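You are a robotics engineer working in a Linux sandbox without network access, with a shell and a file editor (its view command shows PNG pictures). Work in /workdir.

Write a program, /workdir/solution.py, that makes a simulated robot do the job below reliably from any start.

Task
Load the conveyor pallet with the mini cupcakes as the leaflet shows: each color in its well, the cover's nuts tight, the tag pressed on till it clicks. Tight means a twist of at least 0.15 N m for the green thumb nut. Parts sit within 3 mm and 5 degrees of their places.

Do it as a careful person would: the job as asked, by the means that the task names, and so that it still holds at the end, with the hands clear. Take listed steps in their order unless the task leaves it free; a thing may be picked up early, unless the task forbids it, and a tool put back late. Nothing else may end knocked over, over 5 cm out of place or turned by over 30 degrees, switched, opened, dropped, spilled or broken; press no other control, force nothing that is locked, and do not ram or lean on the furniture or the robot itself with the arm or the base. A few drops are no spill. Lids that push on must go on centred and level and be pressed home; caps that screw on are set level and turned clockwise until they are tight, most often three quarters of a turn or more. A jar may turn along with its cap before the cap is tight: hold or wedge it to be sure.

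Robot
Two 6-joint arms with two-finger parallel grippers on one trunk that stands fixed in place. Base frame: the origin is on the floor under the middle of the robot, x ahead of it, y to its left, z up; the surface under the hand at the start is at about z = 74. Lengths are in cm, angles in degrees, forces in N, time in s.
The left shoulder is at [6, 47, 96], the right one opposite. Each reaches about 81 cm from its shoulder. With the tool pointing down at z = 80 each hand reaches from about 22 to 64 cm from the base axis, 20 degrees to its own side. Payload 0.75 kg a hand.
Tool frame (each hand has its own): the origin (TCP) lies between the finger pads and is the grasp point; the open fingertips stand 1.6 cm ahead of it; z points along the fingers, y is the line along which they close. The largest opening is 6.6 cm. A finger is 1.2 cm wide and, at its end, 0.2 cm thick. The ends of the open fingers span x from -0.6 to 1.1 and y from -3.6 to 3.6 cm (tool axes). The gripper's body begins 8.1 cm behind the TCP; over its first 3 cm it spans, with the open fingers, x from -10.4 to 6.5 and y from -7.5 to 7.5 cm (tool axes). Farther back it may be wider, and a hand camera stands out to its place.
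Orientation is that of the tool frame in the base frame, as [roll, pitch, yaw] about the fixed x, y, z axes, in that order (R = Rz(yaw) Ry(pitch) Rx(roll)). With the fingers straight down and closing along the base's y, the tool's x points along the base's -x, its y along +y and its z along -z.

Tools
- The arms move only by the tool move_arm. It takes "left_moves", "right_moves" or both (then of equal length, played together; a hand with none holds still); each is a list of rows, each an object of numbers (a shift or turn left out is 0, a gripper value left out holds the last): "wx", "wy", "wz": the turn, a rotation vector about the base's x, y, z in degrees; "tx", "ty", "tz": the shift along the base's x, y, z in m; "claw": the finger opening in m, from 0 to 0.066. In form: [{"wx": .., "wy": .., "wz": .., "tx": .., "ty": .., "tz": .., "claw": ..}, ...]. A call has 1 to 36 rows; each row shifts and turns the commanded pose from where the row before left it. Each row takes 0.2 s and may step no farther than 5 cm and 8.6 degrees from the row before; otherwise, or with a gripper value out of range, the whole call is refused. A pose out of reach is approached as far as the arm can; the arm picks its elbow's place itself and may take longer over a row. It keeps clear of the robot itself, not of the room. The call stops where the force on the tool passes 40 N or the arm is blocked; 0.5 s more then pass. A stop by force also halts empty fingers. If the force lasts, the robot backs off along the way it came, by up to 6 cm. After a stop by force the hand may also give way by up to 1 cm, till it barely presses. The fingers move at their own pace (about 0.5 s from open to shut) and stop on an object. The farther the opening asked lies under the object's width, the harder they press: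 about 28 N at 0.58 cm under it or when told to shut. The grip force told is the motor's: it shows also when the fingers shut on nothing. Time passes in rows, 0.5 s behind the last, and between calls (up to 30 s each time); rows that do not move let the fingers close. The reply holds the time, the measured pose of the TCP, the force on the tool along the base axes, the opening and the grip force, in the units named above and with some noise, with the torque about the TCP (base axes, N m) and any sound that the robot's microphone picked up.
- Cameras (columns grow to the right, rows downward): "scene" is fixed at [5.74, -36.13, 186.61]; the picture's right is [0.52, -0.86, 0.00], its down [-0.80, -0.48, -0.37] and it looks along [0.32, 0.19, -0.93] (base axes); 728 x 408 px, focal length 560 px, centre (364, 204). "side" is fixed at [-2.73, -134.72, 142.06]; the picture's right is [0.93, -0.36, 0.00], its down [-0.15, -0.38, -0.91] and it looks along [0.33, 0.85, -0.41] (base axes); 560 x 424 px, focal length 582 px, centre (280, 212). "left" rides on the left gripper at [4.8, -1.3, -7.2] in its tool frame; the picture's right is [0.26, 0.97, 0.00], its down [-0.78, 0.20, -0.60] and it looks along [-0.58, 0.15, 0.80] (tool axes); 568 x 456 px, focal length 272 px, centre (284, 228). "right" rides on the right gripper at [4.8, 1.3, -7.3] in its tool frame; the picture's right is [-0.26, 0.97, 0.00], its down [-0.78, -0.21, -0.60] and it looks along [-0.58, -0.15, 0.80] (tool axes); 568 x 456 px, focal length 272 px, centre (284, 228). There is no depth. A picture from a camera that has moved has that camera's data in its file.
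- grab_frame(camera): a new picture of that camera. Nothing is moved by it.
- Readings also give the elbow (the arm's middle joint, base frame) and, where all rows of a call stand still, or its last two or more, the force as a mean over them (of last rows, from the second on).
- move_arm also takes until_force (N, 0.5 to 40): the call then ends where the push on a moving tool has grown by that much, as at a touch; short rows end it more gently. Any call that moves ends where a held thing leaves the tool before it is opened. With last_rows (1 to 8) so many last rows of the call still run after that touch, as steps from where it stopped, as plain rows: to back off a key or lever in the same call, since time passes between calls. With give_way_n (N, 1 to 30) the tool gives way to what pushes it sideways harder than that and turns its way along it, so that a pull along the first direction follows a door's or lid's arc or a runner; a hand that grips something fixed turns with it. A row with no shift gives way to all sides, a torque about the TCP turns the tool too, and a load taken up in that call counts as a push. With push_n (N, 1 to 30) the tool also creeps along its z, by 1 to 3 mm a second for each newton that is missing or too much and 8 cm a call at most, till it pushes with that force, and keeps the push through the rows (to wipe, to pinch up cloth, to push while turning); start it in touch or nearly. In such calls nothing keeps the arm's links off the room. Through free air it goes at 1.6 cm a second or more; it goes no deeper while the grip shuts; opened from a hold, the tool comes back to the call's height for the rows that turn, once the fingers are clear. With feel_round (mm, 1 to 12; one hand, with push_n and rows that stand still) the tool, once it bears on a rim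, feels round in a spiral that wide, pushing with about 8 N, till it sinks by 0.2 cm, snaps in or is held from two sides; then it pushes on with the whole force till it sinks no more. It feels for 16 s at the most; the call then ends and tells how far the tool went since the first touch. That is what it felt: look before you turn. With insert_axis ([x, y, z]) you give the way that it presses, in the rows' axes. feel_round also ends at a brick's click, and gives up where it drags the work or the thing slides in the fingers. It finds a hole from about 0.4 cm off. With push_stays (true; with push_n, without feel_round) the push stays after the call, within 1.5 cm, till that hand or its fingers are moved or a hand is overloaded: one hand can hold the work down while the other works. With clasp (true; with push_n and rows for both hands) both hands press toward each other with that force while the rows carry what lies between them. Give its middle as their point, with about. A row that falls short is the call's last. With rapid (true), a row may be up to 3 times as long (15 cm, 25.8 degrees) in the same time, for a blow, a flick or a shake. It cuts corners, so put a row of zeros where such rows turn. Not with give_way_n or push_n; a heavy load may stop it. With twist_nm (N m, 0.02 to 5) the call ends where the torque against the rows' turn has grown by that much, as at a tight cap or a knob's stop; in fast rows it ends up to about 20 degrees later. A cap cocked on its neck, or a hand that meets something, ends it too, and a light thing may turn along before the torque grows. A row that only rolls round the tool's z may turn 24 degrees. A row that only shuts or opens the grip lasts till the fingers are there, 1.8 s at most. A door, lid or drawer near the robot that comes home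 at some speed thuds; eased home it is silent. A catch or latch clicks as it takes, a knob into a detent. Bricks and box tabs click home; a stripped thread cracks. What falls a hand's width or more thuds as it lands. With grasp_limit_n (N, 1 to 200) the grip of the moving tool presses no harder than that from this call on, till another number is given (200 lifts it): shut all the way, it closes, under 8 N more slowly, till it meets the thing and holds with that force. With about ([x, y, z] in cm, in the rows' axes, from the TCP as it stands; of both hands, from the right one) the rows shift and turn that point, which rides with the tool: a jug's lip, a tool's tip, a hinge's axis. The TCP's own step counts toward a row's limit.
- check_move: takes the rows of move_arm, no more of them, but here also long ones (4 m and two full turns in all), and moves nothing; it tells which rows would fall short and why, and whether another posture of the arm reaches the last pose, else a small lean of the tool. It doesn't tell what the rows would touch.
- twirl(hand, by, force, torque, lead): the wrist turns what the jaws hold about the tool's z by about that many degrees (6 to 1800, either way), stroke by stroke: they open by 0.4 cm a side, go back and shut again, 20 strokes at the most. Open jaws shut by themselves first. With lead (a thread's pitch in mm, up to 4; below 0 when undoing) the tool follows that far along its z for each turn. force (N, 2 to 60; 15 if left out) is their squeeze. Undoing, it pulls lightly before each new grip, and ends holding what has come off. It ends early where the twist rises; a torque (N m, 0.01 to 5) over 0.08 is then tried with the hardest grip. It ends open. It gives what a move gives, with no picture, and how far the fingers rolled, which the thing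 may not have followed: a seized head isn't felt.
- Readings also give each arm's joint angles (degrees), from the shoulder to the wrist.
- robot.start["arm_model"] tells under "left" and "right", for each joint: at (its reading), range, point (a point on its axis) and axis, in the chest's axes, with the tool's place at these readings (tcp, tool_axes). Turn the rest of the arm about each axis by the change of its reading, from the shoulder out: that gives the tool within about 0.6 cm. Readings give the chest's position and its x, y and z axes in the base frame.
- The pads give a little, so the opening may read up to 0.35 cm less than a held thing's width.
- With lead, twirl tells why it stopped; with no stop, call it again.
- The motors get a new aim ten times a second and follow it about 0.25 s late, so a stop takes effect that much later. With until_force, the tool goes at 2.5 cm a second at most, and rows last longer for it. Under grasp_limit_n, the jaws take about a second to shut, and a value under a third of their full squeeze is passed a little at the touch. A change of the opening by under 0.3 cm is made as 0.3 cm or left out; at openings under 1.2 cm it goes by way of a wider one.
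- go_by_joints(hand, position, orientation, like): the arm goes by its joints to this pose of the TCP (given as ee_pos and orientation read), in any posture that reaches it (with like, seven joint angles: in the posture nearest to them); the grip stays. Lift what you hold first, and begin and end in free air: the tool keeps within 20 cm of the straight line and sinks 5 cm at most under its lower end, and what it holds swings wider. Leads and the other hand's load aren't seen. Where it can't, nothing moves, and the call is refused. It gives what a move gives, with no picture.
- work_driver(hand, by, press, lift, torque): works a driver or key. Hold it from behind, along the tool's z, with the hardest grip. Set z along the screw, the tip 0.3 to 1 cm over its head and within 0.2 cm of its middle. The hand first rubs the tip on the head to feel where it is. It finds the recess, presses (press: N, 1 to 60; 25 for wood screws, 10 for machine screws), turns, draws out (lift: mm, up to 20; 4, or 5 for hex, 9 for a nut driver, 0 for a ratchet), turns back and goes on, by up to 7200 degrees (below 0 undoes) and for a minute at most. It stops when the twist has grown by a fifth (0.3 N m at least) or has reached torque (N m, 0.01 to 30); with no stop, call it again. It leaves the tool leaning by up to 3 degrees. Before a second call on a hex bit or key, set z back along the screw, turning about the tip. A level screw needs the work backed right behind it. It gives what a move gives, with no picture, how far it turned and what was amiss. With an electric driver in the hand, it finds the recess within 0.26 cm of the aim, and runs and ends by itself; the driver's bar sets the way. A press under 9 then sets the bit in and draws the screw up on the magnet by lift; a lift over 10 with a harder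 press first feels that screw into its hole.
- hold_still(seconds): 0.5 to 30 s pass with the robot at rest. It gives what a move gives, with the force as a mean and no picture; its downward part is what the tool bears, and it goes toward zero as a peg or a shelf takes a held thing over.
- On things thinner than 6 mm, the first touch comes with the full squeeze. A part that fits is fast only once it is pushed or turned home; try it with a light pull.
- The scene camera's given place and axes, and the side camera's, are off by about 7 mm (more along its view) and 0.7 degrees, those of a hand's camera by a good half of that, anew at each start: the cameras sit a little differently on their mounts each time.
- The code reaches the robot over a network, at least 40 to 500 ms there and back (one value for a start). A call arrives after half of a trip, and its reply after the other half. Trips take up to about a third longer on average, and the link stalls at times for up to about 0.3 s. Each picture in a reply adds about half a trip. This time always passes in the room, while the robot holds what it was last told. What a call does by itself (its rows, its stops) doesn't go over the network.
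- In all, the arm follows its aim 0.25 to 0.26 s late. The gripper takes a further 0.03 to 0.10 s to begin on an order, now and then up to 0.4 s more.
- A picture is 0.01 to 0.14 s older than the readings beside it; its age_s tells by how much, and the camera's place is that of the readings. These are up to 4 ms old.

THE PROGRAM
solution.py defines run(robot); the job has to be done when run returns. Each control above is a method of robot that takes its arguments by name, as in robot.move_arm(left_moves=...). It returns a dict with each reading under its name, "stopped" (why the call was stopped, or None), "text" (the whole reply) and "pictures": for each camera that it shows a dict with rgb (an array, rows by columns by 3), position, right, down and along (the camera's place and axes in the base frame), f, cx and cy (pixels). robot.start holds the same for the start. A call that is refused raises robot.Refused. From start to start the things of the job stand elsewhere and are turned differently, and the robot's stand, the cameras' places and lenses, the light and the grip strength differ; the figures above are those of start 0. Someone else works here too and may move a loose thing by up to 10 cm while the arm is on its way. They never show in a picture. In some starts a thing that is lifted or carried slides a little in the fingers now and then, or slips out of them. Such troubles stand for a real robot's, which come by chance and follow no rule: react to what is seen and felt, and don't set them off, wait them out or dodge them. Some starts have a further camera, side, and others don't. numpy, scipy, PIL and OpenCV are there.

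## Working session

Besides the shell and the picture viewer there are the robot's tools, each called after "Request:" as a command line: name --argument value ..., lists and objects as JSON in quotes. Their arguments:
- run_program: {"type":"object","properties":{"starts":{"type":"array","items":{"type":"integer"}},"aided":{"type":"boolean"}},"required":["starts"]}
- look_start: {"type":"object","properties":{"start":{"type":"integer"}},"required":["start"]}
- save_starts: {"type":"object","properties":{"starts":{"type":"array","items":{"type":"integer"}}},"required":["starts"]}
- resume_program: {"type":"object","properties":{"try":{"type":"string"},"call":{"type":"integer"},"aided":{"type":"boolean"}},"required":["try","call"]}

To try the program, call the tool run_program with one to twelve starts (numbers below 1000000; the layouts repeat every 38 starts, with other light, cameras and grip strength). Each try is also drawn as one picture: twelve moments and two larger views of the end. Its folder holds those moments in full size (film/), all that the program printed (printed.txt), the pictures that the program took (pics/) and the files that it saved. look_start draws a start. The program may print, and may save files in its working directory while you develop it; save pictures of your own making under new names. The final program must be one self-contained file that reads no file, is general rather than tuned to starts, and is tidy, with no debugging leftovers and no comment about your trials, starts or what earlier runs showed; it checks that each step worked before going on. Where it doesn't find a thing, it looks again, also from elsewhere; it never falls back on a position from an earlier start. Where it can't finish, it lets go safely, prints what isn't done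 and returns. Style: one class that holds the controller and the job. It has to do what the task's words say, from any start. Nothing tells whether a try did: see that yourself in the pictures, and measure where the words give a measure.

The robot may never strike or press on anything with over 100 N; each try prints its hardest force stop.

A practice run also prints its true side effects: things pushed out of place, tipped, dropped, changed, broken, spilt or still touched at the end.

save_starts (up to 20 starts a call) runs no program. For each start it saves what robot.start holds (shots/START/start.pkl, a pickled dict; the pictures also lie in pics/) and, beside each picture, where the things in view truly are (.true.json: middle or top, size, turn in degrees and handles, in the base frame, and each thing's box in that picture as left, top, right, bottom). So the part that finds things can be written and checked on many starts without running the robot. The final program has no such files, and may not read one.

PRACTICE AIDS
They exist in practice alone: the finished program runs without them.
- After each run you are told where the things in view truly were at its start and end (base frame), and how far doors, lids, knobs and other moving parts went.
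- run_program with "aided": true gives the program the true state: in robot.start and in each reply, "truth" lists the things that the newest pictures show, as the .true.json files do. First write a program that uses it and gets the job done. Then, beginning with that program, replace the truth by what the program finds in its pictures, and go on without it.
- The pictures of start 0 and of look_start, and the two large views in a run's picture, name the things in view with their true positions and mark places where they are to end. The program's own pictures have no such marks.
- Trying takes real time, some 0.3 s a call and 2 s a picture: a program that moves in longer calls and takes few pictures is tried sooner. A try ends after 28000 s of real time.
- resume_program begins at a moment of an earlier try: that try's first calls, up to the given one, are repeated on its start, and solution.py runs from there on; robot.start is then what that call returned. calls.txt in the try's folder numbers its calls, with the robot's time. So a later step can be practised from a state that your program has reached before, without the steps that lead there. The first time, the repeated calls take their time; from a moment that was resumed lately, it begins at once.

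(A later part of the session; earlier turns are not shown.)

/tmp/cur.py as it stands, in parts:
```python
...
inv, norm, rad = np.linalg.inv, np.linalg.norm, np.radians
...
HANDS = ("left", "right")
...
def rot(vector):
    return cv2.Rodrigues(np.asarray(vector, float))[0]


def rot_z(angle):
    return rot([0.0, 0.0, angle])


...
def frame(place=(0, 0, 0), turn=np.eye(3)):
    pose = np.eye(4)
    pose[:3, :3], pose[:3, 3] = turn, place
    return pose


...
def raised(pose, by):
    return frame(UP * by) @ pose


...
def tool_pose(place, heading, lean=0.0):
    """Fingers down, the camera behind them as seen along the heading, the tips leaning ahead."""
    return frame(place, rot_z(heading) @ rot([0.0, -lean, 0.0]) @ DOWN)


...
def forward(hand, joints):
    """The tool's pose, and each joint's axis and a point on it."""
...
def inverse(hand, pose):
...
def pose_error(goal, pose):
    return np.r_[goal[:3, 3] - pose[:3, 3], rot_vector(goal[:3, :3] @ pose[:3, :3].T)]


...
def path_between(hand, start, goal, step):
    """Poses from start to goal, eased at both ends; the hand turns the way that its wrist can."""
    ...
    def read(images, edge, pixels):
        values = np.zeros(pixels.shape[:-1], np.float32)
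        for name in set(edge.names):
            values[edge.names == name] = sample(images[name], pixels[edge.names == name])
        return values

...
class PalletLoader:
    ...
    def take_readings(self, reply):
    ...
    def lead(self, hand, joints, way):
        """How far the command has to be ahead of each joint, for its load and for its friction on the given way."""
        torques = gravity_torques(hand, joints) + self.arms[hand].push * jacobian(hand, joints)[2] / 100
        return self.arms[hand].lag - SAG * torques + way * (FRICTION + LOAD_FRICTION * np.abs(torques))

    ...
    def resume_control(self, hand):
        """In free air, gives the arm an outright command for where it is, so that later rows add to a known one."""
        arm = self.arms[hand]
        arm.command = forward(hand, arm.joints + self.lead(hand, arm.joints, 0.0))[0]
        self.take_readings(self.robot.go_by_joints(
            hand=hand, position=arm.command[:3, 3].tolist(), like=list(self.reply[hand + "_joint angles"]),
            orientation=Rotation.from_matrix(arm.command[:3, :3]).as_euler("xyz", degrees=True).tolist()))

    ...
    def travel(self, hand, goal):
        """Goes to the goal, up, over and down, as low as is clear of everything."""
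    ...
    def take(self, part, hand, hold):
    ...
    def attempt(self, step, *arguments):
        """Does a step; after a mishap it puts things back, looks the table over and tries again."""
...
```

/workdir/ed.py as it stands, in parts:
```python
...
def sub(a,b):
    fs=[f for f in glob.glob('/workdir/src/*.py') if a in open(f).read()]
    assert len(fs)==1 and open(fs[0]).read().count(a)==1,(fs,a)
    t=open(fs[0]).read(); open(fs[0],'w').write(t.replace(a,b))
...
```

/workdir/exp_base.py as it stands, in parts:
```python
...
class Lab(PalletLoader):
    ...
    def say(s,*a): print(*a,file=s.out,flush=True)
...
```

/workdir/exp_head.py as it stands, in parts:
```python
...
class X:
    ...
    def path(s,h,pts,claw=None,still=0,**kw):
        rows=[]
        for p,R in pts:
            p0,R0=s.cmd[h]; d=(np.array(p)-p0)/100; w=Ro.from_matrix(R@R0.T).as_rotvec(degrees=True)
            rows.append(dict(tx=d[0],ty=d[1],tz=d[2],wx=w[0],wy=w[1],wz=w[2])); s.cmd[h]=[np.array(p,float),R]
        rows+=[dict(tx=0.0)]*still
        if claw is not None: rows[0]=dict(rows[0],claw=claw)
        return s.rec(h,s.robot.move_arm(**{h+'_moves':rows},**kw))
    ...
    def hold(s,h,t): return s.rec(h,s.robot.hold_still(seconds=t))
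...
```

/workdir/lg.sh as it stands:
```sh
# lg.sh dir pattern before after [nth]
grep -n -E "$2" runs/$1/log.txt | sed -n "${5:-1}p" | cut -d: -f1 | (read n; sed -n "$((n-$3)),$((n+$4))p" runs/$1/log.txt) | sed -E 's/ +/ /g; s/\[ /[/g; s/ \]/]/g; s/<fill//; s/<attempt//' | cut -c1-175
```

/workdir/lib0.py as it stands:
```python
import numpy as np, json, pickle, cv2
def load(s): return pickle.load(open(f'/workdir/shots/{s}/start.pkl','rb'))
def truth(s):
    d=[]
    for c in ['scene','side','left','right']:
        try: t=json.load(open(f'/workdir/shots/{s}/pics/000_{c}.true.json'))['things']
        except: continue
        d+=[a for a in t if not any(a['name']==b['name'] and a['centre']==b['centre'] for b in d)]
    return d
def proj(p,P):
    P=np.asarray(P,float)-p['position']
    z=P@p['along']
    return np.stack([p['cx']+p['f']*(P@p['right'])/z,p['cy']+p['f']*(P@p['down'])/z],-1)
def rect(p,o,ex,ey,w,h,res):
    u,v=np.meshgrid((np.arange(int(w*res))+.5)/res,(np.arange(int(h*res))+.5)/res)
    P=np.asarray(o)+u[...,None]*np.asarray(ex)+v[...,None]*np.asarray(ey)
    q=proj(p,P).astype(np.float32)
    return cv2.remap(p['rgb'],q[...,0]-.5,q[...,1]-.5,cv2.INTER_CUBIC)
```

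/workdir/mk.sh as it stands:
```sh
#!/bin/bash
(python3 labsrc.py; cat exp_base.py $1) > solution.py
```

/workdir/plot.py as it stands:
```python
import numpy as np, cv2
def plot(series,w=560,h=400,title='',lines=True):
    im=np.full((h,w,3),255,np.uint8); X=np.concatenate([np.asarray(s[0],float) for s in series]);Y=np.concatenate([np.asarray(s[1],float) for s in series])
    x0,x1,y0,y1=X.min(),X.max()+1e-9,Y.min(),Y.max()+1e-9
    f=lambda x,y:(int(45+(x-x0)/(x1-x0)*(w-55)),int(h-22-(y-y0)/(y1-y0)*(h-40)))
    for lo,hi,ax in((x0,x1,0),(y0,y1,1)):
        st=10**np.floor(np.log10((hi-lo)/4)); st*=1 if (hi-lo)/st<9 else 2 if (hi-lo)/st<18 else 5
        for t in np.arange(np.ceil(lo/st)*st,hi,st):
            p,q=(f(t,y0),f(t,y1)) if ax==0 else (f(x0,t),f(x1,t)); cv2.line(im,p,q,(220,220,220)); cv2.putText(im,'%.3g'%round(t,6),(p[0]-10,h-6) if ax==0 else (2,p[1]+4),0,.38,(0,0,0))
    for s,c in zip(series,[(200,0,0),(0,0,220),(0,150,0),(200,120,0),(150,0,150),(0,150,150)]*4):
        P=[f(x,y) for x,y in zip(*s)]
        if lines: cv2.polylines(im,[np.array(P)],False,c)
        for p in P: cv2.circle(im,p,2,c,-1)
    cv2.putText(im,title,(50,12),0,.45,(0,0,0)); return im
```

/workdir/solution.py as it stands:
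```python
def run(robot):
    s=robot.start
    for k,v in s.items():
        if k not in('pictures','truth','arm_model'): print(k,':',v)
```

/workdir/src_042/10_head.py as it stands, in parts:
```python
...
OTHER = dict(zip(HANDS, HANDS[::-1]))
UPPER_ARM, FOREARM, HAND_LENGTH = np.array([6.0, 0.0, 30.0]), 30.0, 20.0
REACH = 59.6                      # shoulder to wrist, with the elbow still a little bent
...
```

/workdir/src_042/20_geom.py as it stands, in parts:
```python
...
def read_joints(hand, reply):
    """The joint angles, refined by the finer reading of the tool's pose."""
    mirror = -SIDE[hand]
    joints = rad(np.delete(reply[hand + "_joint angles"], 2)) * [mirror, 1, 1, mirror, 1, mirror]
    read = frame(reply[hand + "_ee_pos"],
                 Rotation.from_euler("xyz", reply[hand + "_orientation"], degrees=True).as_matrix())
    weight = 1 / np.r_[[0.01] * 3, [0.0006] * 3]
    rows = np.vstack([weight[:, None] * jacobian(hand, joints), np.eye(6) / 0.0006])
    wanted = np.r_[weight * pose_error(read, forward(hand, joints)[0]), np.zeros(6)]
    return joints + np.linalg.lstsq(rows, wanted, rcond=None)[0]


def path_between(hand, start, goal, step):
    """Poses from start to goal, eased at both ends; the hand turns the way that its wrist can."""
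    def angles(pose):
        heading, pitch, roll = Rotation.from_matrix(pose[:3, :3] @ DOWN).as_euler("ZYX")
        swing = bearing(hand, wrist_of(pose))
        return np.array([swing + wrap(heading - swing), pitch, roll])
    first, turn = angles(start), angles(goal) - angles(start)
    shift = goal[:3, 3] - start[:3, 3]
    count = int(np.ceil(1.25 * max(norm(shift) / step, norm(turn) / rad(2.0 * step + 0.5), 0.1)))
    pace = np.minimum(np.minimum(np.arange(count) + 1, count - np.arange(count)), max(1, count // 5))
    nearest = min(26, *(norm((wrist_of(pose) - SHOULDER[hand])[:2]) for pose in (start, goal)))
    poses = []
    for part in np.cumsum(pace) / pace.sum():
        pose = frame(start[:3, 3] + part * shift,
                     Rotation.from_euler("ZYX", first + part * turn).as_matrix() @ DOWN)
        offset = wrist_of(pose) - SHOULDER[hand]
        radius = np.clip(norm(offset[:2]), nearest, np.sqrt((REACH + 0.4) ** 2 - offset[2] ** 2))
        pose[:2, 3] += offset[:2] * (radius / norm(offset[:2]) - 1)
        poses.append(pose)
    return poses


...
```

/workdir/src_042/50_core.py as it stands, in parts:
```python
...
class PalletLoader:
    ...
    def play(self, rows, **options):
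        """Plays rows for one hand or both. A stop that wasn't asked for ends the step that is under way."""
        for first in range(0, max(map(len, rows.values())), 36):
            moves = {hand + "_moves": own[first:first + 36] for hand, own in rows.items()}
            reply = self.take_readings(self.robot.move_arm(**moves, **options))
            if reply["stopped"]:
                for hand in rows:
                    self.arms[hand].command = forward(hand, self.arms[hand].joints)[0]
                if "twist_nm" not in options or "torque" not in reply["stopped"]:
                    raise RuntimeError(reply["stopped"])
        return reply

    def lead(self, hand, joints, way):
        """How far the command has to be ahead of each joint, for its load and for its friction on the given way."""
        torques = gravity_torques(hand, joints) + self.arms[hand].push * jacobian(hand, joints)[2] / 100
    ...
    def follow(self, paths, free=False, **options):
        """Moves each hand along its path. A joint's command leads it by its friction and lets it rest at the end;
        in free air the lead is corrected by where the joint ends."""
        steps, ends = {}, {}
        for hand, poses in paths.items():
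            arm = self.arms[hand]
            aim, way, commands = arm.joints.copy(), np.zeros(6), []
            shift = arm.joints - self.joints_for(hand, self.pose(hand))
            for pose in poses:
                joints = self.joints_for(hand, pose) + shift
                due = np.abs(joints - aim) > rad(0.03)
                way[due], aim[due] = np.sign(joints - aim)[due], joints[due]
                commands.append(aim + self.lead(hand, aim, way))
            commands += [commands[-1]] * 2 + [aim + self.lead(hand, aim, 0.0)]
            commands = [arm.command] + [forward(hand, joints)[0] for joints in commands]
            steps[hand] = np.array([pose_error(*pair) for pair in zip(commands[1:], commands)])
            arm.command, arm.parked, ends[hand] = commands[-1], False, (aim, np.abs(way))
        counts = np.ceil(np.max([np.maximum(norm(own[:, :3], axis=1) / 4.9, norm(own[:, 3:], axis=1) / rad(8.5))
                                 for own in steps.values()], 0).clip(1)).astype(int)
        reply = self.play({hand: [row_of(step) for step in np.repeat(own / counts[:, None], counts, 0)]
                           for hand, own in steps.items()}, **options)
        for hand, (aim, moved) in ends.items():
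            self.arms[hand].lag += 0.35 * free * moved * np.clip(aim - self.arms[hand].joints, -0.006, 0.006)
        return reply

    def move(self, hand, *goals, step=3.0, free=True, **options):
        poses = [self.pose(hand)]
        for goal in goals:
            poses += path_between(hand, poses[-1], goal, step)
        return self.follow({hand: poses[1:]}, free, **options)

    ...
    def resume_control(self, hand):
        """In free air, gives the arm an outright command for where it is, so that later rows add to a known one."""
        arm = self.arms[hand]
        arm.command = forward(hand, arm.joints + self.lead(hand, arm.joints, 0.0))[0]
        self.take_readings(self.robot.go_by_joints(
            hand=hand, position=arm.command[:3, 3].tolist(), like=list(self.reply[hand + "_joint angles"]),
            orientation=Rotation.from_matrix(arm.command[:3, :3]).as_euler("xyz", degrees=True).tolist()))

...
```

```bash
cd /workdir && cat src/55_survey* src/48_room*; cat dry.py | head -80
```

```text
    # ------------------------------------------------------------ finding the parts

    def over_pallet(self, part, pose):
        return part.seat is not None and self.pallet.base is not None and distance_to(
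            SOLIDS["pallet"][:1], apply(inv(self.pose(self.pallet)), [[*pose[:2, 3], TABLE + 0.5]]))[0] < 0

    def propped(self, part, pose):
        """Whether a part that is seen at this pose must have fallen onto something."""
        under = [apply(inv(pose) @ place, footprint(kind)) + 0.2 * UP for kind, place in self.obstacles(part)]
        return self.over_pallet(part, pose) or part in (self.nest, self.cover) and any(
            distance_to(SOLIDS[part.kind], points).min() < -0.1 for points in under)

    def spot(self, part, camera, picture, poses):
        """Confirms the part where it was, or else finds it anew at one of the poses. Tells whether it is seen."""
        lens = self.cameras[camera]
        twins = [self.pose(other) for other in self.things if other is not part and name_of(other) == name_of(part)]
        poses = [pose for pose in poses if all(norm((pose - twin)[:2, 3]) > 2 for twin in twins)]
        if part.base is not None and any(norm((pose - self.pose(part))[:2, 3]) < 1.5 for pose in poses):
            if self.observe(camera, picture, part):
                return True
        for pose in poses:
            kept, high = (self.state.copy(), self.doubt.copy(), part.base), self.propped(part, pose)
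            self.attach(part, None, np.r_[5, 5, 0.01, rad([0.1, 0.1, 10])] + high * SLACK_FALLEN, pose)
            seen = self.relation(part, lens)[0]
            ray = np.r_[inv(seen)[:3, 3] / norm(seen[:3, 3]), 0, 0, 0]
            info = (np.diag([1, 1, 1, 0, 0, 130]) - np.outer(ray, ray)) / 0.4 ** 2
            if high:
                part.base = pose @ frame(ray[:3] / ray[2] * 1.5)
                seen = self.relation(part, lens)[0]
            self.correct(part, lens, seen, info, np.zeros(6))
            if self.observe(camera, picture, part):
                return True
            self.state, self.doubt, part.base = kept
        return False

    def search(self, camera, parts, on_pallet=False):
        """Looks for the parts on the table, or on the pallet too, and gives those that the picture doesn't show."""
        picture, unseen = self.grab(camera), []
        mask, lens = self.blind_spots(camera, picture), self.cameras[camera]
        for part in self.parts:
            if part in parts:
                find = find_by_colour if part.colour else find_by_outline
                if not self.spot(part, camera, picture, find(picture, self.pose(lens), mask, part)):
                    unseen.append(part)
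            bare = not part.colour and part.parent is None and not (on_pallet and part is self.pallet)
            if part.base is not None and (bare or part is self.cover):
                cover_up(mask, picture, self.relation(part, lens)[0], SOLIDS[part.kind])
        return unseen

    def recheck(self, part):
        """Looks closely at a part that was left on the pallet, and forgets its place if it isn't there."""
        for hand in sorted(HANDS, key=lambda hand: away(hand, self.pose(part))):
            self.grip(hand, OPEN)
            seen = any(self.look(hand, *self.marks(), part)[-1]
                       for lean in (10, 30) if self.aim_camera(hand, self.pose(part)[:3, 3], 24, lean))
            self.park(hand)
            if seen:
                return
        part.parent = part.base = None

    def survey(self):
        """Finds all that isn't seated: with the fixed cameras, and then with the hands' own."""
        self.park(*HANDS)
        for part in self.load:
            if part.parent and not part.done:
                self.recheck(part)
        unseen = [part for part in self.parts if part.parent is None]
        for camera in sorted(set(self.cameras) - set(HANDS)):
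            unseen = unseen and self.search(camera, unseen)
        for hand in HANDS:
            for x, y in ((33, 12), (52, 8), (52, 32), (35, 40)):
                if unseen and self.aim_camera(hand, np.array([x, y * SIDE[hand], TABLE]), 34, 10):
                    unseen = self.search(hand, unseen)
            if unseen and self.pallet.base is not None and self.aim_camera(hand, self.pose(self.pallet)[:3, 3], 30, 5):
                unseen = self.search(hand, unseen, on_pallet=True)
            self.park(hand)
        lost = [name_of(part) for part in self.parts if part.base is None and part is not self.leaflet]
        if lost:
            raise RuntimeError("can't find the " + ", the ".join(lost))
        if self.table is None:
            known = np.vstack([apply(pose, footprint(kind)) for kind, pose in self.obstacles()])
            self.table = known[:, :2].min(0), known[:, :2].max(0)

    def calibrate(self, hand):
        """Shows the pallet to the hand's camera from several sides, and the fingertips before it.
        That tells the errors of the arm and of the camera."""
        target = min(apply(self.pose(self.pallet), [(9, -2, PALLET_TOP), (-9, -2, PALLET_TOP)]),
                     key=lambda place: norm(place - SHOULDER[hand]))
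        views = ((34, 15, 0), (27, 10, 65), (27, 10, -65), (27, 35, 0), (22, -5, 0))
        self.park(OTHER[hand])
        self.grip(hand, OPEN)
        seen = [self.look(hand, self.pallet, self.arms[hand].fingers)[0]
                for view in views if self.aim_camera(hand, target, *view)]
        if seen.count(True) < 3:
            raise RuntimeError(f"the {hand} camera doesn't find the pallet")

    def expect(self, hand, *things):
        for thing, seen in zip(things, self.look(hand, *things)):
            if not seen:
                raise RuntimeError(f"the {name_of(thing)} isn't where it should be")


# ---------------------------------------------------------------- grips and room for them

def grip_data(tips, pad, width, opening, squeeze):
    """How high over the part's underside the fingers end, and at which x and z of the tool they meet it."""
    return SimpleNamespace(tips=tips, pad=np.array([pad[0], 0, pad[1]]), width=width, opening=opening, squeeze=squeeze)


GRIPS = {
    "nest": grip_data(1.1, (0.3, 0.3), 1.15, 3.0, 200),
    "cover": grip_data(6.32, (0.3, 0.85), 3.05, 4.8, 200),
    "cupcake": grip_data(1.6, (0.3, 0.95), 4.05, 5.8, 4),
    "nut": grip_data(0.4, (0.2, 0.9), 2.6, 3.9, 15),
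    "tag": grip_data(0.35, (0.25, 0.9), 2.25, 3.7, 15),
    "stud": grip_data(2.6, (0.3, 0.9), 0.55, 2.4, 200),
}
OFF_CENTRE = 0.22                 # a cupcake may be 0.3 from its place, and a picture tells that only so well
TIGHT, FIRM = 0.15, 26            # N m on a thumb nut, and N of a grip that can give twice as much
STROKE, TURN_LEAN, TURN_OPENING = 48, 4, 3.4      # degrees, degrees and cm that leave the fingers room beside the cover
HEADINGS = rad(np.arange(0, 360, 15))
LEANS = np.array([0, 6, 12, 18, 24, 30, 35, 39, 42, 45])
MOST_LEAN = {"nest": 36, "cupcake": 30, "cover": 36, "nut": 0, "tag": 18}      # degrees, when a part is seated


def hold_for(kind, heading, lean):
    """The tool's pose in the axes of a part that it grips."""
    hold = tool_pose((0, 0, 0), heading, rad(lean)) @ frame(-GRIPS[kind].pad)
    return raised(hold, GRIPS[kind].tips - apply(hold, FINGER[0][0])[2])


def hand_points(opening):
    """Points on the fingers, the gripper's body, its camera and the wrist, in the tool's axes."""
    points = []
    for z in np.linspace(TIP, -6.5, 9):
        low, high, thick = (np.interp(z, (-4.3, TIP), ends) for ends in ((-2.8, -0.2), (2.9, 0.8), (2.3, 0.2)))
        points += [((low + high) / 2 + along * (high - low) * part, side * (opening / 2 + out), z)
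                   for side in (-1, 1) for part, out in ((0.5, 0), (0.32, thick)) for along in (-1, 0, 1)]
    for *xs, half_y, near, far in ((-2.5, 2.5, 7.5, 7.5, 10.5), (2.5, 6.5, 3.5, 7.2, 11), (-11, -2.5, 3.2, 9.7, 14),
                                   (-4.5, 4.5, 4.5, 14, 23)):
        points += [(x, y * half_y, -z) for x in np.linspace(*xs, 4) for y in np.linspace(-1, 1, 5) for z in (near, far)]
    return np.array(points)


def footprint(kind):
    if kind == "leaflet":
        return flat_edge(rounded([(-21, 0, 0), (21, 0, 0), (21, 19, 0), (-21, 19, 0)], 1.5), 0)[0]
    outline = {"pallet": PALLET_OUTLINE, "nest": PLATE_OUTLINE, "cover": PLATE_OUTLINE}.get(kind)
    return flat_edge(ring(0, 0, SOLIDS[kind][0][2]) if outline is None else outline, 0)[0][::3]


def gaps(poses, points, obstacles):
    """How near points that ride with the tool come, in any of the poses, to the table, the stand and each obstacle.
    The farther a point is from the fingertips, the less sure its place, and the more room it is given."""
    margins = np.clip(0.08 * norm(points - TIP * UP, axis=1) - 0.25, 0, 0.7)
    points = np.array([apply(pose, points) for pose in poses])
    bulk = np.array([apply(pose, BULK)[:, ::2] for pose in poses])
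    found = [(points[..., 2] - TABLE - margins).min(), norm(np.maximum(bulk - STAND, 0), axis=-1).min() - 2.7]
    for kind, pose in obstacles:
        local = apply(inv(pose), points)
        sizes = np.abs(np.array(SOLIDS[kind]))
        near = (np.abs(local[..., :2]) < (sizes[:, :2] + sizes[:, 2:4]).max(0) + 3).all(-1)
        near &= local[..., 2] < sizes[:, 6].max() + 3
        if near.any():
            found.append((distance_to(SOLIDS[kind], local[near]) - np.broadcast_to(margins, near.shape)[near]).min())
    return np.array(found)


def strain(hand, pose, opening, obstacles):
    """How awkward it is to come to the pose and leave it, straight up or along the fingers; inf if it can't be."""
    poses = [pose, raised(pose, 4), backed(pose, 9), raised(pose, 2), backed(pose, 2), backed(pose, 5)]
    if not all(reachable(hand, pose) for pose in poses[:3]):
        return np.inf
    room = gaps(poses, hand_points(opening), obstacles)
    if room.min() < 0.08:
        return np.inf
    stretch = max(0, norm(wrist_of(pose) - SHOULDER[hand]) - EASY_REACH)
    return 2 * (np.maximum(1.2 - room, 0) ** 2).sum() + stretch ** 2 + (inverse(hand, pose)[5] / rad(110)) ** 2


def lean_cost(lean):
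    return lean / 30 + (lean / 25) ** 2


def least_lean(*poses):
    """Roughly the lean that it takes for one hand to reach all these places."""
    return min(max(lean_for(hand, pose) for pose in poses) for hand in HANDS)


def effort(kind, start, goal):
    """Roughly how hard it is to bring a part to its seat; much harder if one hand can't do it alone."""
    lean = least_lean(start, goal) * (1.7 if kind == "nest" else 1)
    if lean <= 0.9 * MOST_LEAN[kind]:
        return lean_cost(lean)
    if kind in ("nest", "cover"):
        return 10 + lean_cost(lean)
    return 5 + lean_cost(least_lean(start)) + lean_cost(least_lean(goal))


def plan_carry(kind, start, goal, obstacles, seating=False, hands=HANDS, tried=()):
    """The easiest way for a hand to take a part at the start and set it down at the goal, or None.
    A round part may be set down turned by any angle, a plate by half a turn. It shuns headings tried in vain."""
    lengthwise = rad([0, 180])
    firsts = {"nest": lengthwise, "stud": HEADINGS[np.abs(np.sin(HEADINGS)) > 0.7]}.get(kind, HEADINGS)
    lasts = lengthwise if kind == "nut" and seating else firsts
    period = {"nest": np.pi, "cover": np.pi, "stud": 2 * np.pi}.get(kind)
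    opening, best = GRIPS[kind].opening, SimpleNamespace(cost=np.inf)
    for lean in LEANS[LEANS <= (MOST_LEAN[kind] if seating else 90)]:
        for hand in hands:
            if lean_cost(lean) > best.cost or lean < max(lean_for(hand, start), lean_for(hand, goal)) - 8:
                continue
            taking = [strain(hand, start @ hold_for(kind, first, lean), opening, obstacles + [(kind, start)])
                      + 0.8 * sum(max(0, np.cos(yaw_of(start) + first - heading)) ** 4 for heading in tried)
                      for first in firsts]
            for last in lasts if min(taking) < np.inf else ():
                setting = lean_cost(lean) + strain(hand, goal @ hold_for(kind, last, lean), opening, obstacles)
                for first, cost in zip(firsts, np.add(taking, setting)):
                    if cost < best.cost and not (period and abs(wrap(last - first, period)) > 0.01):
                        best = SimpleNamespace(cost=cost, hand=hand, hold=hold_for(kind, first, lean),
                                               turn=upright((0, 0, 0), last - first))
    return best if best.cost < np.inf else None


def sweep_gap(pallet, shift, points):
    """How near the pallet comes to each point as it slides by the shift."""
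    places = points - np.linspace(0, 1, 9)[:, None, None] * shift
    return distance_to([(0, 0, 16, 7.8, 1.2, -9, 9)], apply(inv(pallet), places)).min(0)
"""kinematic dry run of the planner"""
from d1 import *
from lib0 import load
import time,traceback
class Rob:
    class Refused(Exception): pass
class Dry(PalletLoader):
    def __init__(s,n,L=None):
        r=Rob(); r.start=load(n); super().__init__(r); s.reply=dict(r.start); s.ev=[]; s.L=L or layout(n); s.ims=[]; s.n=n; s.worst=9; s.tw=0; s.dist=0
        if not any(k=='leaflet' for k,c,p in s.L):
            P=[p for k,c,p in s.L if k=='pallet'][0]; far=max([P[0,3]+13]+[p[0,3]+4 for k,c,p in s.L if c and abs(p[1,3]-P[1,3])<24])
            s.L.append(('leaflet',None,pickle.load(open('leaflets.pkl','rb'))[n]))
    def search(s,c,parts,on_pallet=False):
        L=list(s.L)
        for p in parts:
            if p.base is None:
                i=next(i for i,e in enumerate(L) if e[0]==p.kind and e[1]==p.colour); p.base=L.pop(i)[2]
        return []
    def look(s,c,*t): return [True]*len(t)
    def resume_control(s,h): pass
    def holds(s,h,k): return True
    def grip(s,h,w,**o):
        t=o and min(s.things,key=lambda t:norm((s.pose(t)-s.pose(h))[:2,3])); s.reply[h+'_grip_width']=GRIPS[t.kind].width if t and t.kind in GRIPS else w
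    def follow(s,paths,free=False,**o):
        for h,ps in paths.items():
            for p in ps:
                j=np.degrees(inverse(h,p))
                if norm(wrist_of(p)-SHOULDER[h])>60.3 or abs(j[5])>172 or j[4]<5 or j[4]>125 or abs(j[3])>110: s.ev.append('UNREACH %s %s'%(h,j.round())); break
            if len(paths)==1:
                held=s.held_by(h); g=gaps(ps,hand_points(s.opening(h)),[o for o in s.obstacles() if norm((o[1]-ps[-1])[:2,3])>1.5 and norm((o[1]-ps[0])[:2,3])>1.5 and not(o[0]=='pallet' and s.opening(h)<2.5)]).min()
                if g<0: s.ev.append('HIT %s %.1f %s'%(h,g,[f.name for f in traceback.extract_stack()[-4:-1]]))
            s.arms[h].joints=inverse(h,ps[-1]); s.arms[h].parked=False
            if s.arms[h].push>15: s.clicked=True
        o=[apply(s.pose(h),hand_points(4)) for h in HANDS]; d=norm(o[0][:,None]-o[1],axis=2).min()
        if d<4: s.ev.append('HANDS %.1f'%d)
        return s.reply
    def turn_nut(s,h,q):
        nut=min(s.things,key=lambda t:norm((s.pose(t)-s.pose(h))[:2,3])); nut.base[2,3]=max(3,nut.base[2,3]-.2)
    def is_tight(s,h): return True
    def take(s,p,plan):
        s.ev.append('%s%s:%s%d(%.1f)'%((p.colour or p.kind)[:2],'' if s.fin else '*',plan.hand[0].upper(),round(np.degrees(np.arccos(-plan.hold[2,2]))),plan.cost)); super().take(p,plan)
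    fin=True
    def put_aside(s,*a):
        s.fin=False; r=super().put_aside(*a); s.fin=True; return r
    def snap(s): s.ims.append(draw([(t.kind,t.colour,s.pose(t)) for t in s.things],str(s.n)))
    def slide(s,sh,ho):
        s.ev.append('SLIDE%s%s'%(sh[:2],[int(round(np.degrees(np.arccos(-p[2,2])))) for p in ho.values()])); super().slide(sh,ho); s.snap()
if __name__=='__main__':
    ims=[]
    for n in map(int,sys.argv[1:] or range(38)):
        t0=time.time(); d=Dry(n)
        import io,contextlib; f=io.StringIO()
        with contextlib.redirect_stdout(f): d.work()
        print(n,'%.0fs'%(time.time()-t0),' '.join(d.ev),'' if f.getvalue()=='The pallet is loaded.\n' else '\n    '+f.getvalue().replace('\n',' | ')[:300],flush=True); ims+=d.ims[:1]
    if ims: sheet(ims,5,'v/dry%s.png'%(sys.argv[1:] or [''])[0])
```

```bash
cd /workdir && cat > w2.py <<'EOF'
import re,glob,numpy as np,pickle,sys
sys.path.insert(0,'/tmp')
from cur import *
np.set_printoptions(suppress=True,precision=1,linewidth=200)
rows=[]
for f in sorted(glob.glob('runs/0[34]*_start*/log.txt')):
    if '045_start3048' in f or int(f.split('/')[1][:3])<34: continue
    for l in open(f):
        m=re.match(r't(\d+) (\S+) (left|right) \[(.*?)\] err \[(.*?)\] \[(.*?)\]',l)
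        if m:
            e=np.array(m[5].split(),float); r=np.array(m[6].split(),float)
            rows.append((norm(e),norm(r),f.split('/')[1],m[1],m[2],m[3]))
print(len(rows))
for r in sorted(rows,reverse=True)[:14]: print('%.2f %.1f'%r[:2],*r[2:])
print()
for r in sorted(rows,key=lambda r:-r[1])[:8]: print('%.2f %.1f'%r[:2],*r[2:])
# paths between consecutive picture poses
out=[]
for f in sorted(glob.glob('runs/0[34]*_start*/log.pkl')):
    if int(f.split('/')[1][:3])<34: continue
    try: L=pickle.load(open(f,'rb'))
    except Exception: continue
    for h in HANDS:
        for a,b in zip(L,L[1:]):
            A,B=a['tools'][h],b['tools'][h]
            if norm(A-B)<1.5: continue
            J=np.degrees([inverse(h,p) for p in path_between(h,A,B,2.0)])
            out.append((J[:,4].min(),np.abs(J[:,3]).max(),np.abs(J[:,5]).max(),f.split('/')[1],h,a['tag'].split('<')[0],b['tag'].split('<')[0],J[0,3:],J[-1,3:]))
print(len(out))
for r in sorted(out,key=lambda r:r[0])[:16]: print('%.0f %.0f %.0f'%r[:3],*r[3:])
print()
for r in sorted(out,key=lambda r:-r[1])[:12]: print('%.0f %.0f %.0f'%r[:3],*r[3:])
print()
for r in sorted(out,key=lambda r:-r[2])[:12]: print('%.0f %.0f %.0f'%r[:3],*r[3:])
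s=pickle.load(open('shots/0/start.pkl','rb'))
for j in s['arm_model']['left']['joints'] if 'joints' in s['arm_model']['left'] else s['arm_model']['left']: print(j)
EOF
time python w2.py
```

```text
12378
2.20 2.9 041_start2215 389 lower<withdraw<withdraw right
2.20 2.5 035_start1008 511 rise<withdraw<withdraw left
2.12 2.3 041_start2215 436 travel<aim_camera<survey right
2.08 3.2 041_start2215 397 travel<park<withdraw right
2.07 2.3 041_start2215 393 rise<withdraw<withdraw right
2.03 1.9 041_start2215 441 travel<park<survey right
1.94 2.1 041_start2215 432 travel<aim_camera<survey right
1.86 2.8 041_start2215 452 reach_for<take<fetch right
1.83 2.2 041_start2215 492 travel<aim_camera<survey right
1.79 2.2 041_start2215 448 reach_for<take<fetch right
1.79 2.3 041_start2215 426 travel<aim_camera<survey right
1.77 2.4 041_start2215 429 travel<aim_camera<survey right
1.76 2.8 041_start2215 454 settle<reach_for<take right
1.75 2.4 041_start2215 446 travel<reach_for<take right

2.08 3.2 041_start2215 397 travel<park<withdraw right
2.20 2.9 041_start2215 389 lower<withdraw<withdraw right
1.76 2.8 041_start2215 454 settle<reach_for<take right
1.86 2.8 041_start2215 452 reach_for<take<fetch right
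1.70 2.8 041_start2215 423 travel<aim_camera<survey right
1.25 2.8 041_start2215 461 rise<withdraw<withdraw right
1.51 2.7 041_start2215 458 settle<reach_for<take right
1.61 2.6 041_start2215 456 settle<reach_for<take right
7163
1 162 176 045_start3048 left reach_for search [  79.1    3.6 -159.1] [-3.4 80.2  3.1]
2 103 154 045_start3048 left reach_for search [  77.9   17.5 -128.5] [  98.5    2.  -149.2]
3 88 157 045_start3048 left reach_for search [  87.3    8.3 -156. ] [ 28.1   3.4 -98.5]
3 74 127 045_start3048 left search search [  73.8    3.4 -126.6] [  41.6   24.3 -108.6]
4 77 157 045_start3048 left search reach_for [  75.     4.2 -154.4] [  76.7    4.  -156.7]
4 70 148 045_start3048 left search search [  37.    16.  -117.7] [  69.6    4.4 -148.3]
6 140 169 045_start3048 left search search [ 139.9    5.6 -168.8] [  57.    24.  -104.5]
6 145 174 045_start3048 left reach_for search [ 128.    23.5 -157.6] [ 144.     5.6 -172.3]
6 175 180 045_start3048 left check_seat reach_for [ 163.9    5.9 -162.8] [ 125.8   23.7 -155.2]
6 176 174 045_start3048 left ear_height sits [  94.4   34.6 -127.1] [ 175.5    6.  -174. ]
6 35 113 045_start3048 left search search [  33.6    6.2 -106.5] [  32.4   22.  -113.4]
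8 93 147 045_start3031 left watch watch [ 21.8  24.5 -28.4] [-71.9  47.8 146.8]
9 110 174 045_start3048 left search search [  54.1   17.3 -121.1] [ 109.6    8.6 -174. ]
9 102 168 045_start3048 left search reach_for [ 102.5    8.8 -168.1] [  81.    10.  -148.8]
10 85 101 040_start2131 left sits sits [  84.9   14.7 -101.1] [ 2.2 14.3 -3. ]
10 79 93 040_start2107 left sits sits [ 78.9  13.7 -92.9] [-2.1 15.7  2.5]

6 176 174 045_start3048 left ear_height sits [  94.4   34.6 -127.1] [ 175.5    6.  -174. ]
6 175 180 045_start3048 left check_seat reach_for [ 163.9    5.9 -162.8] [ 125.8   23.7 -155.2]
1 162 176 045_start3048 left reach_for search [  79.1    3.6 -159.1] [-3.4 80.2  3.1]
6 145 174 045_start3048 left reach_for search [ 128.    23.5 -157.6] [ 144.     5.6 -172.3]
6 140 169 045_start3048 left search search [ 139.9    5.6 -168.8] [  57.    24.  -104.5]
44 137 175 041_start2215 right ear_height withdraw [ 102.2   43.9 -133.6] [ 137.1   60.6 -174.9]
21 137 175 041_start2215 right withdraw search [ 136.8   59.8 -174.6] [ 0.4 83.7  0.6]
9 110 174 045_start3048 left search search [  54.1   17.3 -121.1] [ 109.6    8.6 -174. ]
31 104 132 041_start2215 right ear_height withdraw [ 40.5  37.  -70.8] [ 103.8   38.9 -132. ]
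2 103 154 045_start3048 left reach_for search [  77.9   17.5 -128.5] [  98.5    2.  -149.2]
9 102 168 045_start3048 left search reach_for [ 102.5    8.8 -168.1] [  81.    10.  -148.8]
13 100 119 041_start2223 left watch ear_height [-0.  76.7 -0.3] [  99.5   18.1 -118.6]

6 175 180 045_start3048 left check_seat reach_for [ 163.9    5.9 -162.8] [ 125.8   23.7 -155.2]
1 162 176 045_start3048 left reach_for search [  79.1    3.6 -159.1] [-3.4 80.2  3.1]
44 137 175 041_start2215 right ear_height withdraw [ 102.2   43.9 -133.6] [ 137.1   60.6 -174.9]
21 137 175 041_start2215 right withdraw search [ 136.8   59.8 -174.6] [ 0.4 83.7  0.6]
6 145 174 045_start3048 left reach_for search [ 128.    23.5 -157.6] [ 144.     5.6 -172.3]
6 176 174 045_start3048 left ear_height sits [  94.4   34.6 -127.1] [ 175.5    6.  -174. ]
9 110 174 045_start3048 left search search [  54.1   17.3 -121.1] [ 109.6    8.6 -174. ]
6 140 169 045_start3048 left search search [ 139.9    5.6 -168.8] [  57.    24.  -104.5]
9 102 168 045_start3048 left search reach_for [ 102.5    8.8 -168.1] [  81.    10.  -148.8]
3 88 157 045_start3048 left reach_for search [  87.3    8.3 -156. ] [ 28.1   3.4 -98.5]
4 77 157 045_start3048 left search reach_for [  75.     4.2 -154.4] [  76.7    4.  -156.7]
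2 103 154 045_start3048 left reach_for search [  77.9   17.5 -128.5] [  98.5    2.  -149.2]
at
range
point
axis
slides
tcp
tool_axes
real	0m8.669s
user	0m8.717s
sys	0m0.074s
```

```bash
cd /workdir && grep -rh "out of reach" runs/*/printed.txt runs/*/log.txt 2>/dev/null | cut -c1-260 | sort | uniq -c | sort -rn | head -20; grep -rl "out of reach" runs/*/printed.txt runs/*/log.txt | head; python - <<'EOF'
import pickle
s=pickle.load(open('shots/0/start.pkl','rb'))
print(s['arm_model']['left']['range'])
EOF
cat runs/041_start2215/printed.txt; bash lg.sh 041_start2215 '^t389' 12 4
```

```text
      1 left hand out of reach, approached as far as the arm can: row 6 (row 6: joint 4, 6 at its end (1 is at the shoulder); short by 1.7 cm and 6.0 degrees)
      1 left hand out of reach, approached as far as the arm can : row 6 (row 6: joint 4, 6 at its end (1 is at the shoulder); short by 1.7 cm and 6.0 degrees)
runs/046_start3048/printed.txt
[[-175.0, 175.0], [-104.0, 70.0], [0.0, 0.0], [2.0, 178.0], [-175.0, 175.0], [-105.0, 126.0], [-175.0, 175.0]]
At 278 s: TEST drop
At 369 s: the nest doesn't go on
At 458 s: the right hand doesn't get to its place
At 601 s: the nest doesn't go on
At 745 s: the nest doesn't go on
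False
 #65 ear_height right pallet BAD p0.00 l410 s0 true [39.9, 2.3, 75.9] tilt 0 off [0.01 0.22 -0.]
 #65 ear_height right nest BAD p0.50 l1720 s5 true [40.4, 2.5, 80.2] tilt 2 off [-0.08 0.08 0.04] rel [1.7 -0.13 1.68] tl 1.6
 #66 ear_height left pallet ok p0.99 l296 s0 true [39.9, 2.3, 75.9] tilt 0 off [0.01 0.22 -0.01]
 #66 ear_height left nest ok p0.73 l1723 s11 true [40.4, 2.5, 80.2] tilt 2 off [-0.1 0.17 0.09] rel [1.67 -0.14 1.74] tl 2.2
== FAILED fit_plate RuntimeError("the nest doesn't go on")
== MISHAP the nest doesn't go on
== WITHDRAW
t374 rise<withdraw<withdraw left [29.81 15.37 91.01] err [0.03 0.16 -0.01] [0.1 -0.1 0.3] F [1.0, -4.5, -0.7] w 6.59 
t379 travel<park<withdraw left [1. 19.5 100.] err [-0.13 -0.11 0.2] [-0.3 0.1 -0.2] F [1.0, 2.1, -2.2] w 6.59 
t381 rise<withdraw<withdraw right [40.33 1.93 84.82] err [0.04 0.64 1.51] [1.2 -1.4 0.6] F [4.5, 4.2, -4.6] w 1.13 
t386 travel<withdraw<withdraw right [38.69 -18.15 80.49] err [0.22 0.67 -1.18] [0.5 -1.9 0.7] F [-3.2, -0.7, 2.9] w 1.13 
 #67 withdraw right nest BAD p0.39 l1712 s2 true [38.9, -18.3, 81.2] tilt 8 off [-0.01 0.16 0.07] rel [1.67 -0.14 1.74] tl 8.8
t389 lower<withdraw<withdraw right [38.69 -18.15 78.49] err [0.15 0.7 -2.08] [0.8 -2.8 0.3] F [-4.8, -0.7, 3.5] w 1.13 
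t393 rise<withdraw<withdraw right [38.49 -18.8 85.54] err [-0.15 0.46 -2.01] [0.4 -2.2 0.3] F [1.3, 0.1, 0.4] w 3.04 
t397 travel<park<withdraw right [1. -19.5 100.] err [-0.6 0.36 -1.96] [2.6 0. 1.8] F [0.8, -1.0, -0.8] w 3.04 
== survey t397
 #68 search scene nest BAD p0.54 l601 s1 true [39.2, -18.5, 78.7] tilt 15 off [-0.09 1.04 -0.59]
```

```bash
cd /workdir && cp -r src src_045 && cat ed.py && python - <<'EOF'
from ed import *
sub('''def path_between(hand, start, goal, step):''','''def wrist_bent(hand, pose):
    """The pose, set more upright if need be: where the wrist goes straight, its joints whirl to their ends."""
    for _ in range(40):
        joints = inverse(hand, pose)
        if joints[4] > rad(10) and abs(joints[3]) < rad(110):
            break
        pose = frame(pose[:3, 3], rot(rot_z(joints[0])[:, 1] * rad(1)) @ pose[:3, :3])
    return pose


def path_between(hand, start, goal, step):''')
sub('''        pose = frame(start[:3, 3] + part * shift,
                     Rotation.from_euler("ZYX", first + part * turn).as_matrix() @ DOWN)
''','''        pose = wrist_bent(hand, frame(start[:3, 3] + part * shift,
                                      Rotation.from_euler("ZYX", first + part * turn).as_matrix() @ DOWN))
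''')
sub('''    mirror = -SIDE[hand]
    joints = rad(np.delete(reply[hand + "_joint angles"], 2)) * [mirror, 1, 1, mirror, 1, mirror]
''','''    joints = rad(np.delete(reply[hand + "_joint angles"], 2)) * JOINT_SIGNS[hand]
''')
sub('''UPPER_ARM, FOREARM, HAND_LENGTH =''','''JOINT_SIGNS = {"left": np.array([-1, 1, 1, -1, 1, -1]), "right": np.ones(6)}
UPPER_ARM, FOREARM, HAND_LENGTH =''')
sub('''                    raise RuntimeError(reply["stopped"])
        return reply
''','''                    raise RuntimeError(reply["stopped"])
            if "out of reach" in reply["text"]:
                break
        return reply
''')
sub('''        for hand, (aim, moved) in ends.items():
            self.arms[hand].lag +=''','''        astray = [hand for hand, (aim, _) in ends.items() if not self.has_arrived(hand, aim)]
        for hand in astray:
            self.resume_control(hand)
        if astray:
            raise RuntimeError(f"the {astray[0]} arm hasn't followed its path")
        for hand, (aim, moved) in ends.items():
            self.arms[hand].lag +=''')
sub('''    def move(self, hand, *goals,''','''    def has_arrived(self, hand, aim):
        """Whether the arm has come near these joint angles, in its usual posture."""
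        joints, slack = self.arms[hand].joints, 0.9 if "out of reach" in self.reply["text"] else 3.0
        short = pose_error(forward(hand, aim)[0], forward(hand, joints)[0])
        return norm(short[:3]) < slack and norm(short[3:]) < rad(2.5 * slack) and joints[4] > 0

    def move(self, hand, *goals,''')
sub('''        arm.command = forward(hand, arm.joints + self.lead(hand, arm.joints, 0.0))[0]
        self.take_readings(self.robot.go_by_joints(
            hand=hand, position=arm.command[:3, 3].tolist(), like=list(self.reply[hand + "_joint angles"]),
''','''        arm.command = wrist_bent(hand, forward(hand, arm.joints + self.lead(hand, arm.joints, 0.0))[0])
        posture = np.insert(np.degrees(inverse(hand, arm.command)) * JOINT_SIGNS[hand], 2, 0)
        self.take_readings(self.robot.go_by_joints(
            hand=hand, position=arm.command[:3, 3].tolist(), like=posture.tolist(),
''')
EOF
diff -r src_045 src; cat labsrc.py; head -20 d1.py; cat dall.sh
```

```text
import glob
def sub(a,b):
    fs=[f for f in glob.glob('/workdir/src/*.py') if a in open(f).read()]
    assert len(fs)==1 and open(fs[0]).read().count(a)==1,(fs,a)
    t=open(fs[0]).read(); open(fs[0],'w').write(t.replace(a,b))
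def between(a,z,b):
    fs=[f for f in glob.glob('/workdir/src/*.py') if a in open(f).read()]
    assert len(fs)==1 and open(fs[0]).read().count(a)==1,(fs,a)
    t=open(fs[0]).read(); i=t.index(a); j=t.index(z,i) if z else len(t); open(fs[0],'w').write(t[:i]+b+t[j:])
diff -r src_045/10_head.py src/10_head.py
25a26
> JOINT_SIGNS = {"left": np.array([-1, 1, 1, -1, 1, -1]), "right": np.ones(6)}
diff -r src_045/20_geom.py src/20_geom.py
142,143c142
<     mirror = -SIDE[hand]
<     joints = rad(np.delete(reply[hand + "_joint angles"], 2)) * [mirror, 1, 1, mirror, 1, mirror]
---
>     joints = rad(np.delete(reply[hand + "_joint angles"], 2)) * JOINT_SIGNS[hand]
151a151,160
> def wrist_bent(hand, pose):
>     """The pose, set more upright if need be: where the wrist goes straight, its joints whirl to their ends."""
>     for _ in range(40):
>         joints = inverse(hand, pose)
>         if joints[4] > rad(10) and abs(joints[3]) < rad(110):
>             break
>         pose = frame(pose[:3, 3], rot(rot_z(joints[0])[:, 1] * rad(1)) @ pose[:3, :3])
>     return pose
> 
> 
165,166c174,175
<         pose = frame(start[:3, 3] + part * shift,
<                      Rotation.from_euler("ZYX", first + part * turn).as_matrix() @ DOWN)
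---
>         pose = wrist_bent(hand, frame(start[:3, 3] + part * shift,
>                                       Rotation.from_euler("ZYX", first + part * turn).as_matrix() @ DOWN))
diff -r src_045/50_core.py src/50_core.py
186a187,188
>             if "out of reach" in reply["text"]:
>                 break
214a217,221
>         astray = [hand for hand, (aim, _) in ends.items() if not self.has_arrived(hand, aim)]
>         for hand in astray:
>             self.resume_control(hand)
>         if astray:
>             raise RuntimeError(f"the {astray[0]} arm hasn't followed its path")
218a226,231
>     def has_arrived(self, hand, aim):
>         """Whether the arm has come near these joint angles, in its usual posture."""
>         joints, slack = self.arms[hand].joints, 0.9 if "out of reach" in self.reply["text"] else 3.0
>         short = pose_error(forward(hand, aim)[0], forward(hand, joints)[0])
>         return norm(short[:3]) < slack and norm(short[3:]) < rad(2.5 * slack) and joints[4] > 0
> 
237c250,251
<         arm.command = forward(hand, arm.joints + self.lead(hand, arm.joints, 0.0))[0]
---
>         arm.command = wrist_bent(hand, forward(hand, arm.joints + self.lead(hand, arm.joints, 0.0))[0])
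>         posture = np.insert(np.degrees(inverse(hand, arm.command)) * JOINT_SIGNS[hand], 2, 0)
239c253
<             hand=hand, position=arm.command[:3, 3].tolist(), like=list(self.reply[hand + "_joint angles"]),
---
>             hand=hand, position=arm.command[:3, 3].tolist(), like=posture.tolist(),
import glob
def source():
    t=''.join(open(f).read() for f in sorted(glob.glob('/workdir/src/*.py')))
    a='        if fit is None or fit.length < 25:\n'; assert t.count(a)==1
    t=t.replace(a,'        self.last_fit = fit\n'+a)
    a='part=edge.length @ good / edge.length.sum())'; assert t.count(a)==1
    return t.replace(a,a[:-1]+', edge=edge, miss=miss - rows @ step, good=good, bias=step[6])')
if __name__=='__main__': print(source())
from tools import *
from lib0 import truth
KIND={'conveyor pallet':'pallet','nest plate':'nest','clear cover':'cover','green thumb nut':'nut','orange tag':'tag'}
def layout(s):
    out=[]
    for t in truth(s):
        k=KIND.get(t['name'],'cupcake' if 'mini' in t['name'] else 'leaflet' if 'leaflet' in t['name'] else None)
        P=upright([*t['centre'][:2],TABLE],rad(t['yaw']))
        if k=='leaflet': P=P@frame([0,-9.65,0])
        if k: out.append((k,t['name'].split()[0] if k in('cupcake','nut','tag') else None,P))
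    return out
COL={'pink':(255,130,170),'white':(255,255,255),'brown':(150,90,50),'green':(0,220,0),'orange':(255,150,0),'pallet':(200,200,200),'nest':(60,120,255),'cover':(0,255,255),'leaflet':(255,255,0)}
def draw(L,label='',S=2.6):
    im=np.zeros((int(75*S),int(130*S),3),np.uint8)+40
    px=lambda p:np.round(np.c_[(55-p[:,1])*S,(88-p[:,0])*S]).astype(np.int32)
    for h in HANDS:
        for r in (57.5,67.5): cv2.polylines(im,[px(ring(*SHOULDER[h][:2],r))],True,(90,90,90) if r<60 else (65,65,65))
    for k,c,P in L:
        cv2.polylines(im,[px(apply(P,footprint(k)))],True,COL[c or k])
        if k=='pallet':
(python3 dry.py $(seq 0 18) > v/d0.txt &  python3 dry.py $(seq 19 37) > v/d1.txt; wait); cat v/d0.txt v/d1.txt | sed -E 's/\([0-5]\.[0-9]\)//g' | cut -c1-230
```

```bash
cd /workdir && cat src/*.py > /tmp/cur.py && python - <<'EOF'
import sys,pickle,numpy as np
sys.path.insert(0,'/tmp')
from cur import *
np.set_printoptions(suppress=True,precision=1,linewidth=200)
L={e['n']:e for e in pickle.load(open('runs/045_start3048/log.pkl','rb'))}
A=L[47]['tools']['left']; M=L[48]['tools']['left']
B=frame([41.38,14.26,87.37],rot(rad([.5,2.2,-14.5]))@M[:3,:3])
print(np.degrees(inverse('left',A)).round(2).tolist(),np.degrees(inverse('left',B)).round(2).tolist())
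for p in path_between('left',A,B,4): print(np.degrees(inverse('left',p)))
EOF
python - <<'EOF'
t=open('/workdir/dry.py').read()
a=t.index("    def take(s,p,plan):"); z=t.index("    fin=True")
t=t[:a]+'''    def take(s,p,hand,hold):
        s.ev.append('%s%s:%s%d'%((p.colour or p.kind)[:2],'' if s.fin else '*',hand[0].upper(),round(np.degrees(np.arccos(-hold[2,2]))))); super().take(p,hand,hold)
'''+t[z:]
t=t.replace("            for p in ps:\n","            J=np.degrees([inverse(h,p) for p in ps])\n            if J[:,4].min()<11.3 or abs(J[:,3]).max()>104: s.ev.append('BENT[%s %.0f %.0f end %.0f %.0f]'%([f.name for f in traceback.extract_stack()[-5:-2]],J[:,4].min(),abs(J[:,3]).max(),J[-1,4],J[-1,3]))\n            for p in ps:\n")
open('/workdir/dry.py','w').write(t)
EOF
head -8 tools.py; nproc
```

```text
[-66.55, 23.12, 117.43, 90.52, 38.33, -127.12] [-35.75, 16.29, 119.68, -83.87, 17.26, 101.64]
[ -62.7   20.6  120.6   98.6   31.2 -127.9]
[ -58.3   18.5  122.9  108.4   24.  -130. ]
[ -53.7   16.7  122.4  105.5   14.8 -118.4]
[-48.9  16.  117.1  30.7  11.3 -35.3]
[-44.3  15.7 116.9 -13.8  10.5  15.9]
[ -39.8   15.6  122.1 -105.7   10.6  116. ]
[-35.7  16.3 119.7 -83.9  17.3 101.6]
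import glob,pickle,sys
import labsrc; exec(labsrc.source())
from an import grid
from scipy import ndimage as ndi
from plot import plot
np.set_printoptions(suppress=True,precision=2,linewidth=200)
def rlog(run): return pickle.load(open(glob.glob(f'/workdir/runs/{run}')[0]+'/log.pkl','rb'))
def views_of(log,kind,tag=None,k=0):
2
```

```bash
cd /workdir && cat > e16.py <<'EOF'
real_bent=wrist_bent
def run(robot):
    global wrist_bent
    s=Lab(robot); h='left'
    for hand in HANDS:
        s.resume_control(hand)
        halfway = tool_pose([30, 30 * SIDE[hand], 102], rad(-35) * SIDE[hand])
        s.move(hand, raised(s.pose(hand), 3), halfway, PARKED[hand], step=4.0); s.arms[hand].parked=True
    def show(tag): s.say(tag,np.degrees(s.arms[h].joints).round(1),[l for l in s.reply['text'].split('\n') if 'reach' in l])
    resume=s.resume_control
    def safe_resume(hand):
        global wrist_bent
        show('before resume'); wrist_bent=real_bent; resume(hand); show('after resume')
    s.resume_control=safe_resume
    for guard,d in ((1,0),(1,1),(0,0),(0,2),(0,3)):
        A=forward(h,rad([-66.55,23.12,117.43,90.52-8*(d==2)-14*(d==3),38.33,-127.12]))[0]; B=forward(h,rad([-35.75,16.29,119.68,-83.87,17.26,101.64]))[0]
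        A,B=raised(A,0.5),raised(B,0.5)
        if d==1: A,B=B,A
        try:
            s.say('== case',guard,d); s.travel(h,A); show('A')
            if not guard: wrist_bent=lambda hand,pose:pose
            s.travel(h,B); show('B')
        except (RuntimeError,robot.Refused) as m: s.say('MISHAP',m)
        wrist_bent=real_bent
        s.say('withdrawn',s.attempt(s.withdraw)); show('P')
EOF
bash mk.sh e16.py; (timeout 560 bash dall.sh > v/dall.txt 2>&1 &)
```

```text
(no output)
```

Request:
run_program --starts '[3048]' --aided true

```text
start 3048: the program ran to its end; ended at 96 s after 37 calls; force stops 0; side effects: none; picture: runs/047_start3048/film.png
truly, at the start (base frame, cm): conveyor pallet middle [51.0, -3.6, 75.9], turned -94.0 degrees; nest plate middle [49.4, -40.2, 75.8], turned 11.0 degrees; pink mini cupcake middle [53.5, -25.5, 76.7], turned -37.0 degrees; white mini cupcake middle [29.4, 15.7, 76.7], turned -109.0 degrees; brown mini cupcake middle [37.5, -3.7, 76.7], turned -18.0 degrees; white mini cupcake middle [31.9, -13.6, 76.7], turned -121.0 degrees; brown mini cupcake middle [37.1, 3.9, 76.7], turned -60.0 degrees; pink mini cupcake middle [36.9, -24.4, 76.7], turned 99.0 degrees; clear cover middle [45.2, 40.3, 77.9], turned 153.0 degrees; green thumb nut middle [44.7, 22.6, 74.8], turned 92.0 degrees; green thumb nut middle [30.8, 3.9, 74.8], turned 77.0 degrees; orange tag middle [62.0, -24.3, 74.9], turned 96.0 degrees
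truly, at the end (base frame, cm): conveyor pallet middle [51.0, -3.6, 75.9], turned -94.0 degrees; nest plate middle [49.4, -40.2, 75.8], turned 11.0 degrees; pink mini cupcake middle [53.5, -25.5, 76.7], turned -37.0 degrees; white mini cupcake middle [29.4, 15.7, 76.7], turned -109.0 degrees; brown mini cupcake middle [37.5, -3.7, 76.7], turned -18.0 degrees; white mini cupcake middle [31.9, -13.6, 76.7], turned -121.0 degrees; brown mini cupcake middle [37.1, 3.9, 76.7], turned -60.0 degrees; pink mini cupcake middle [36.9, -24.4, 76.7], turned 99.0 degrees; clear cover middle [45.2, 40.3, 77.9], turned 153.0 degrees; green thumb nut middle [44.7, 22.6, 74.8], turned 92.0 degrees; green thumb nut middle [30.8, 3.9, 74.8], turned 77.0 degrees; orange tag middle [62.0, -24.3, 74.9], turned 96.0 degrees
```

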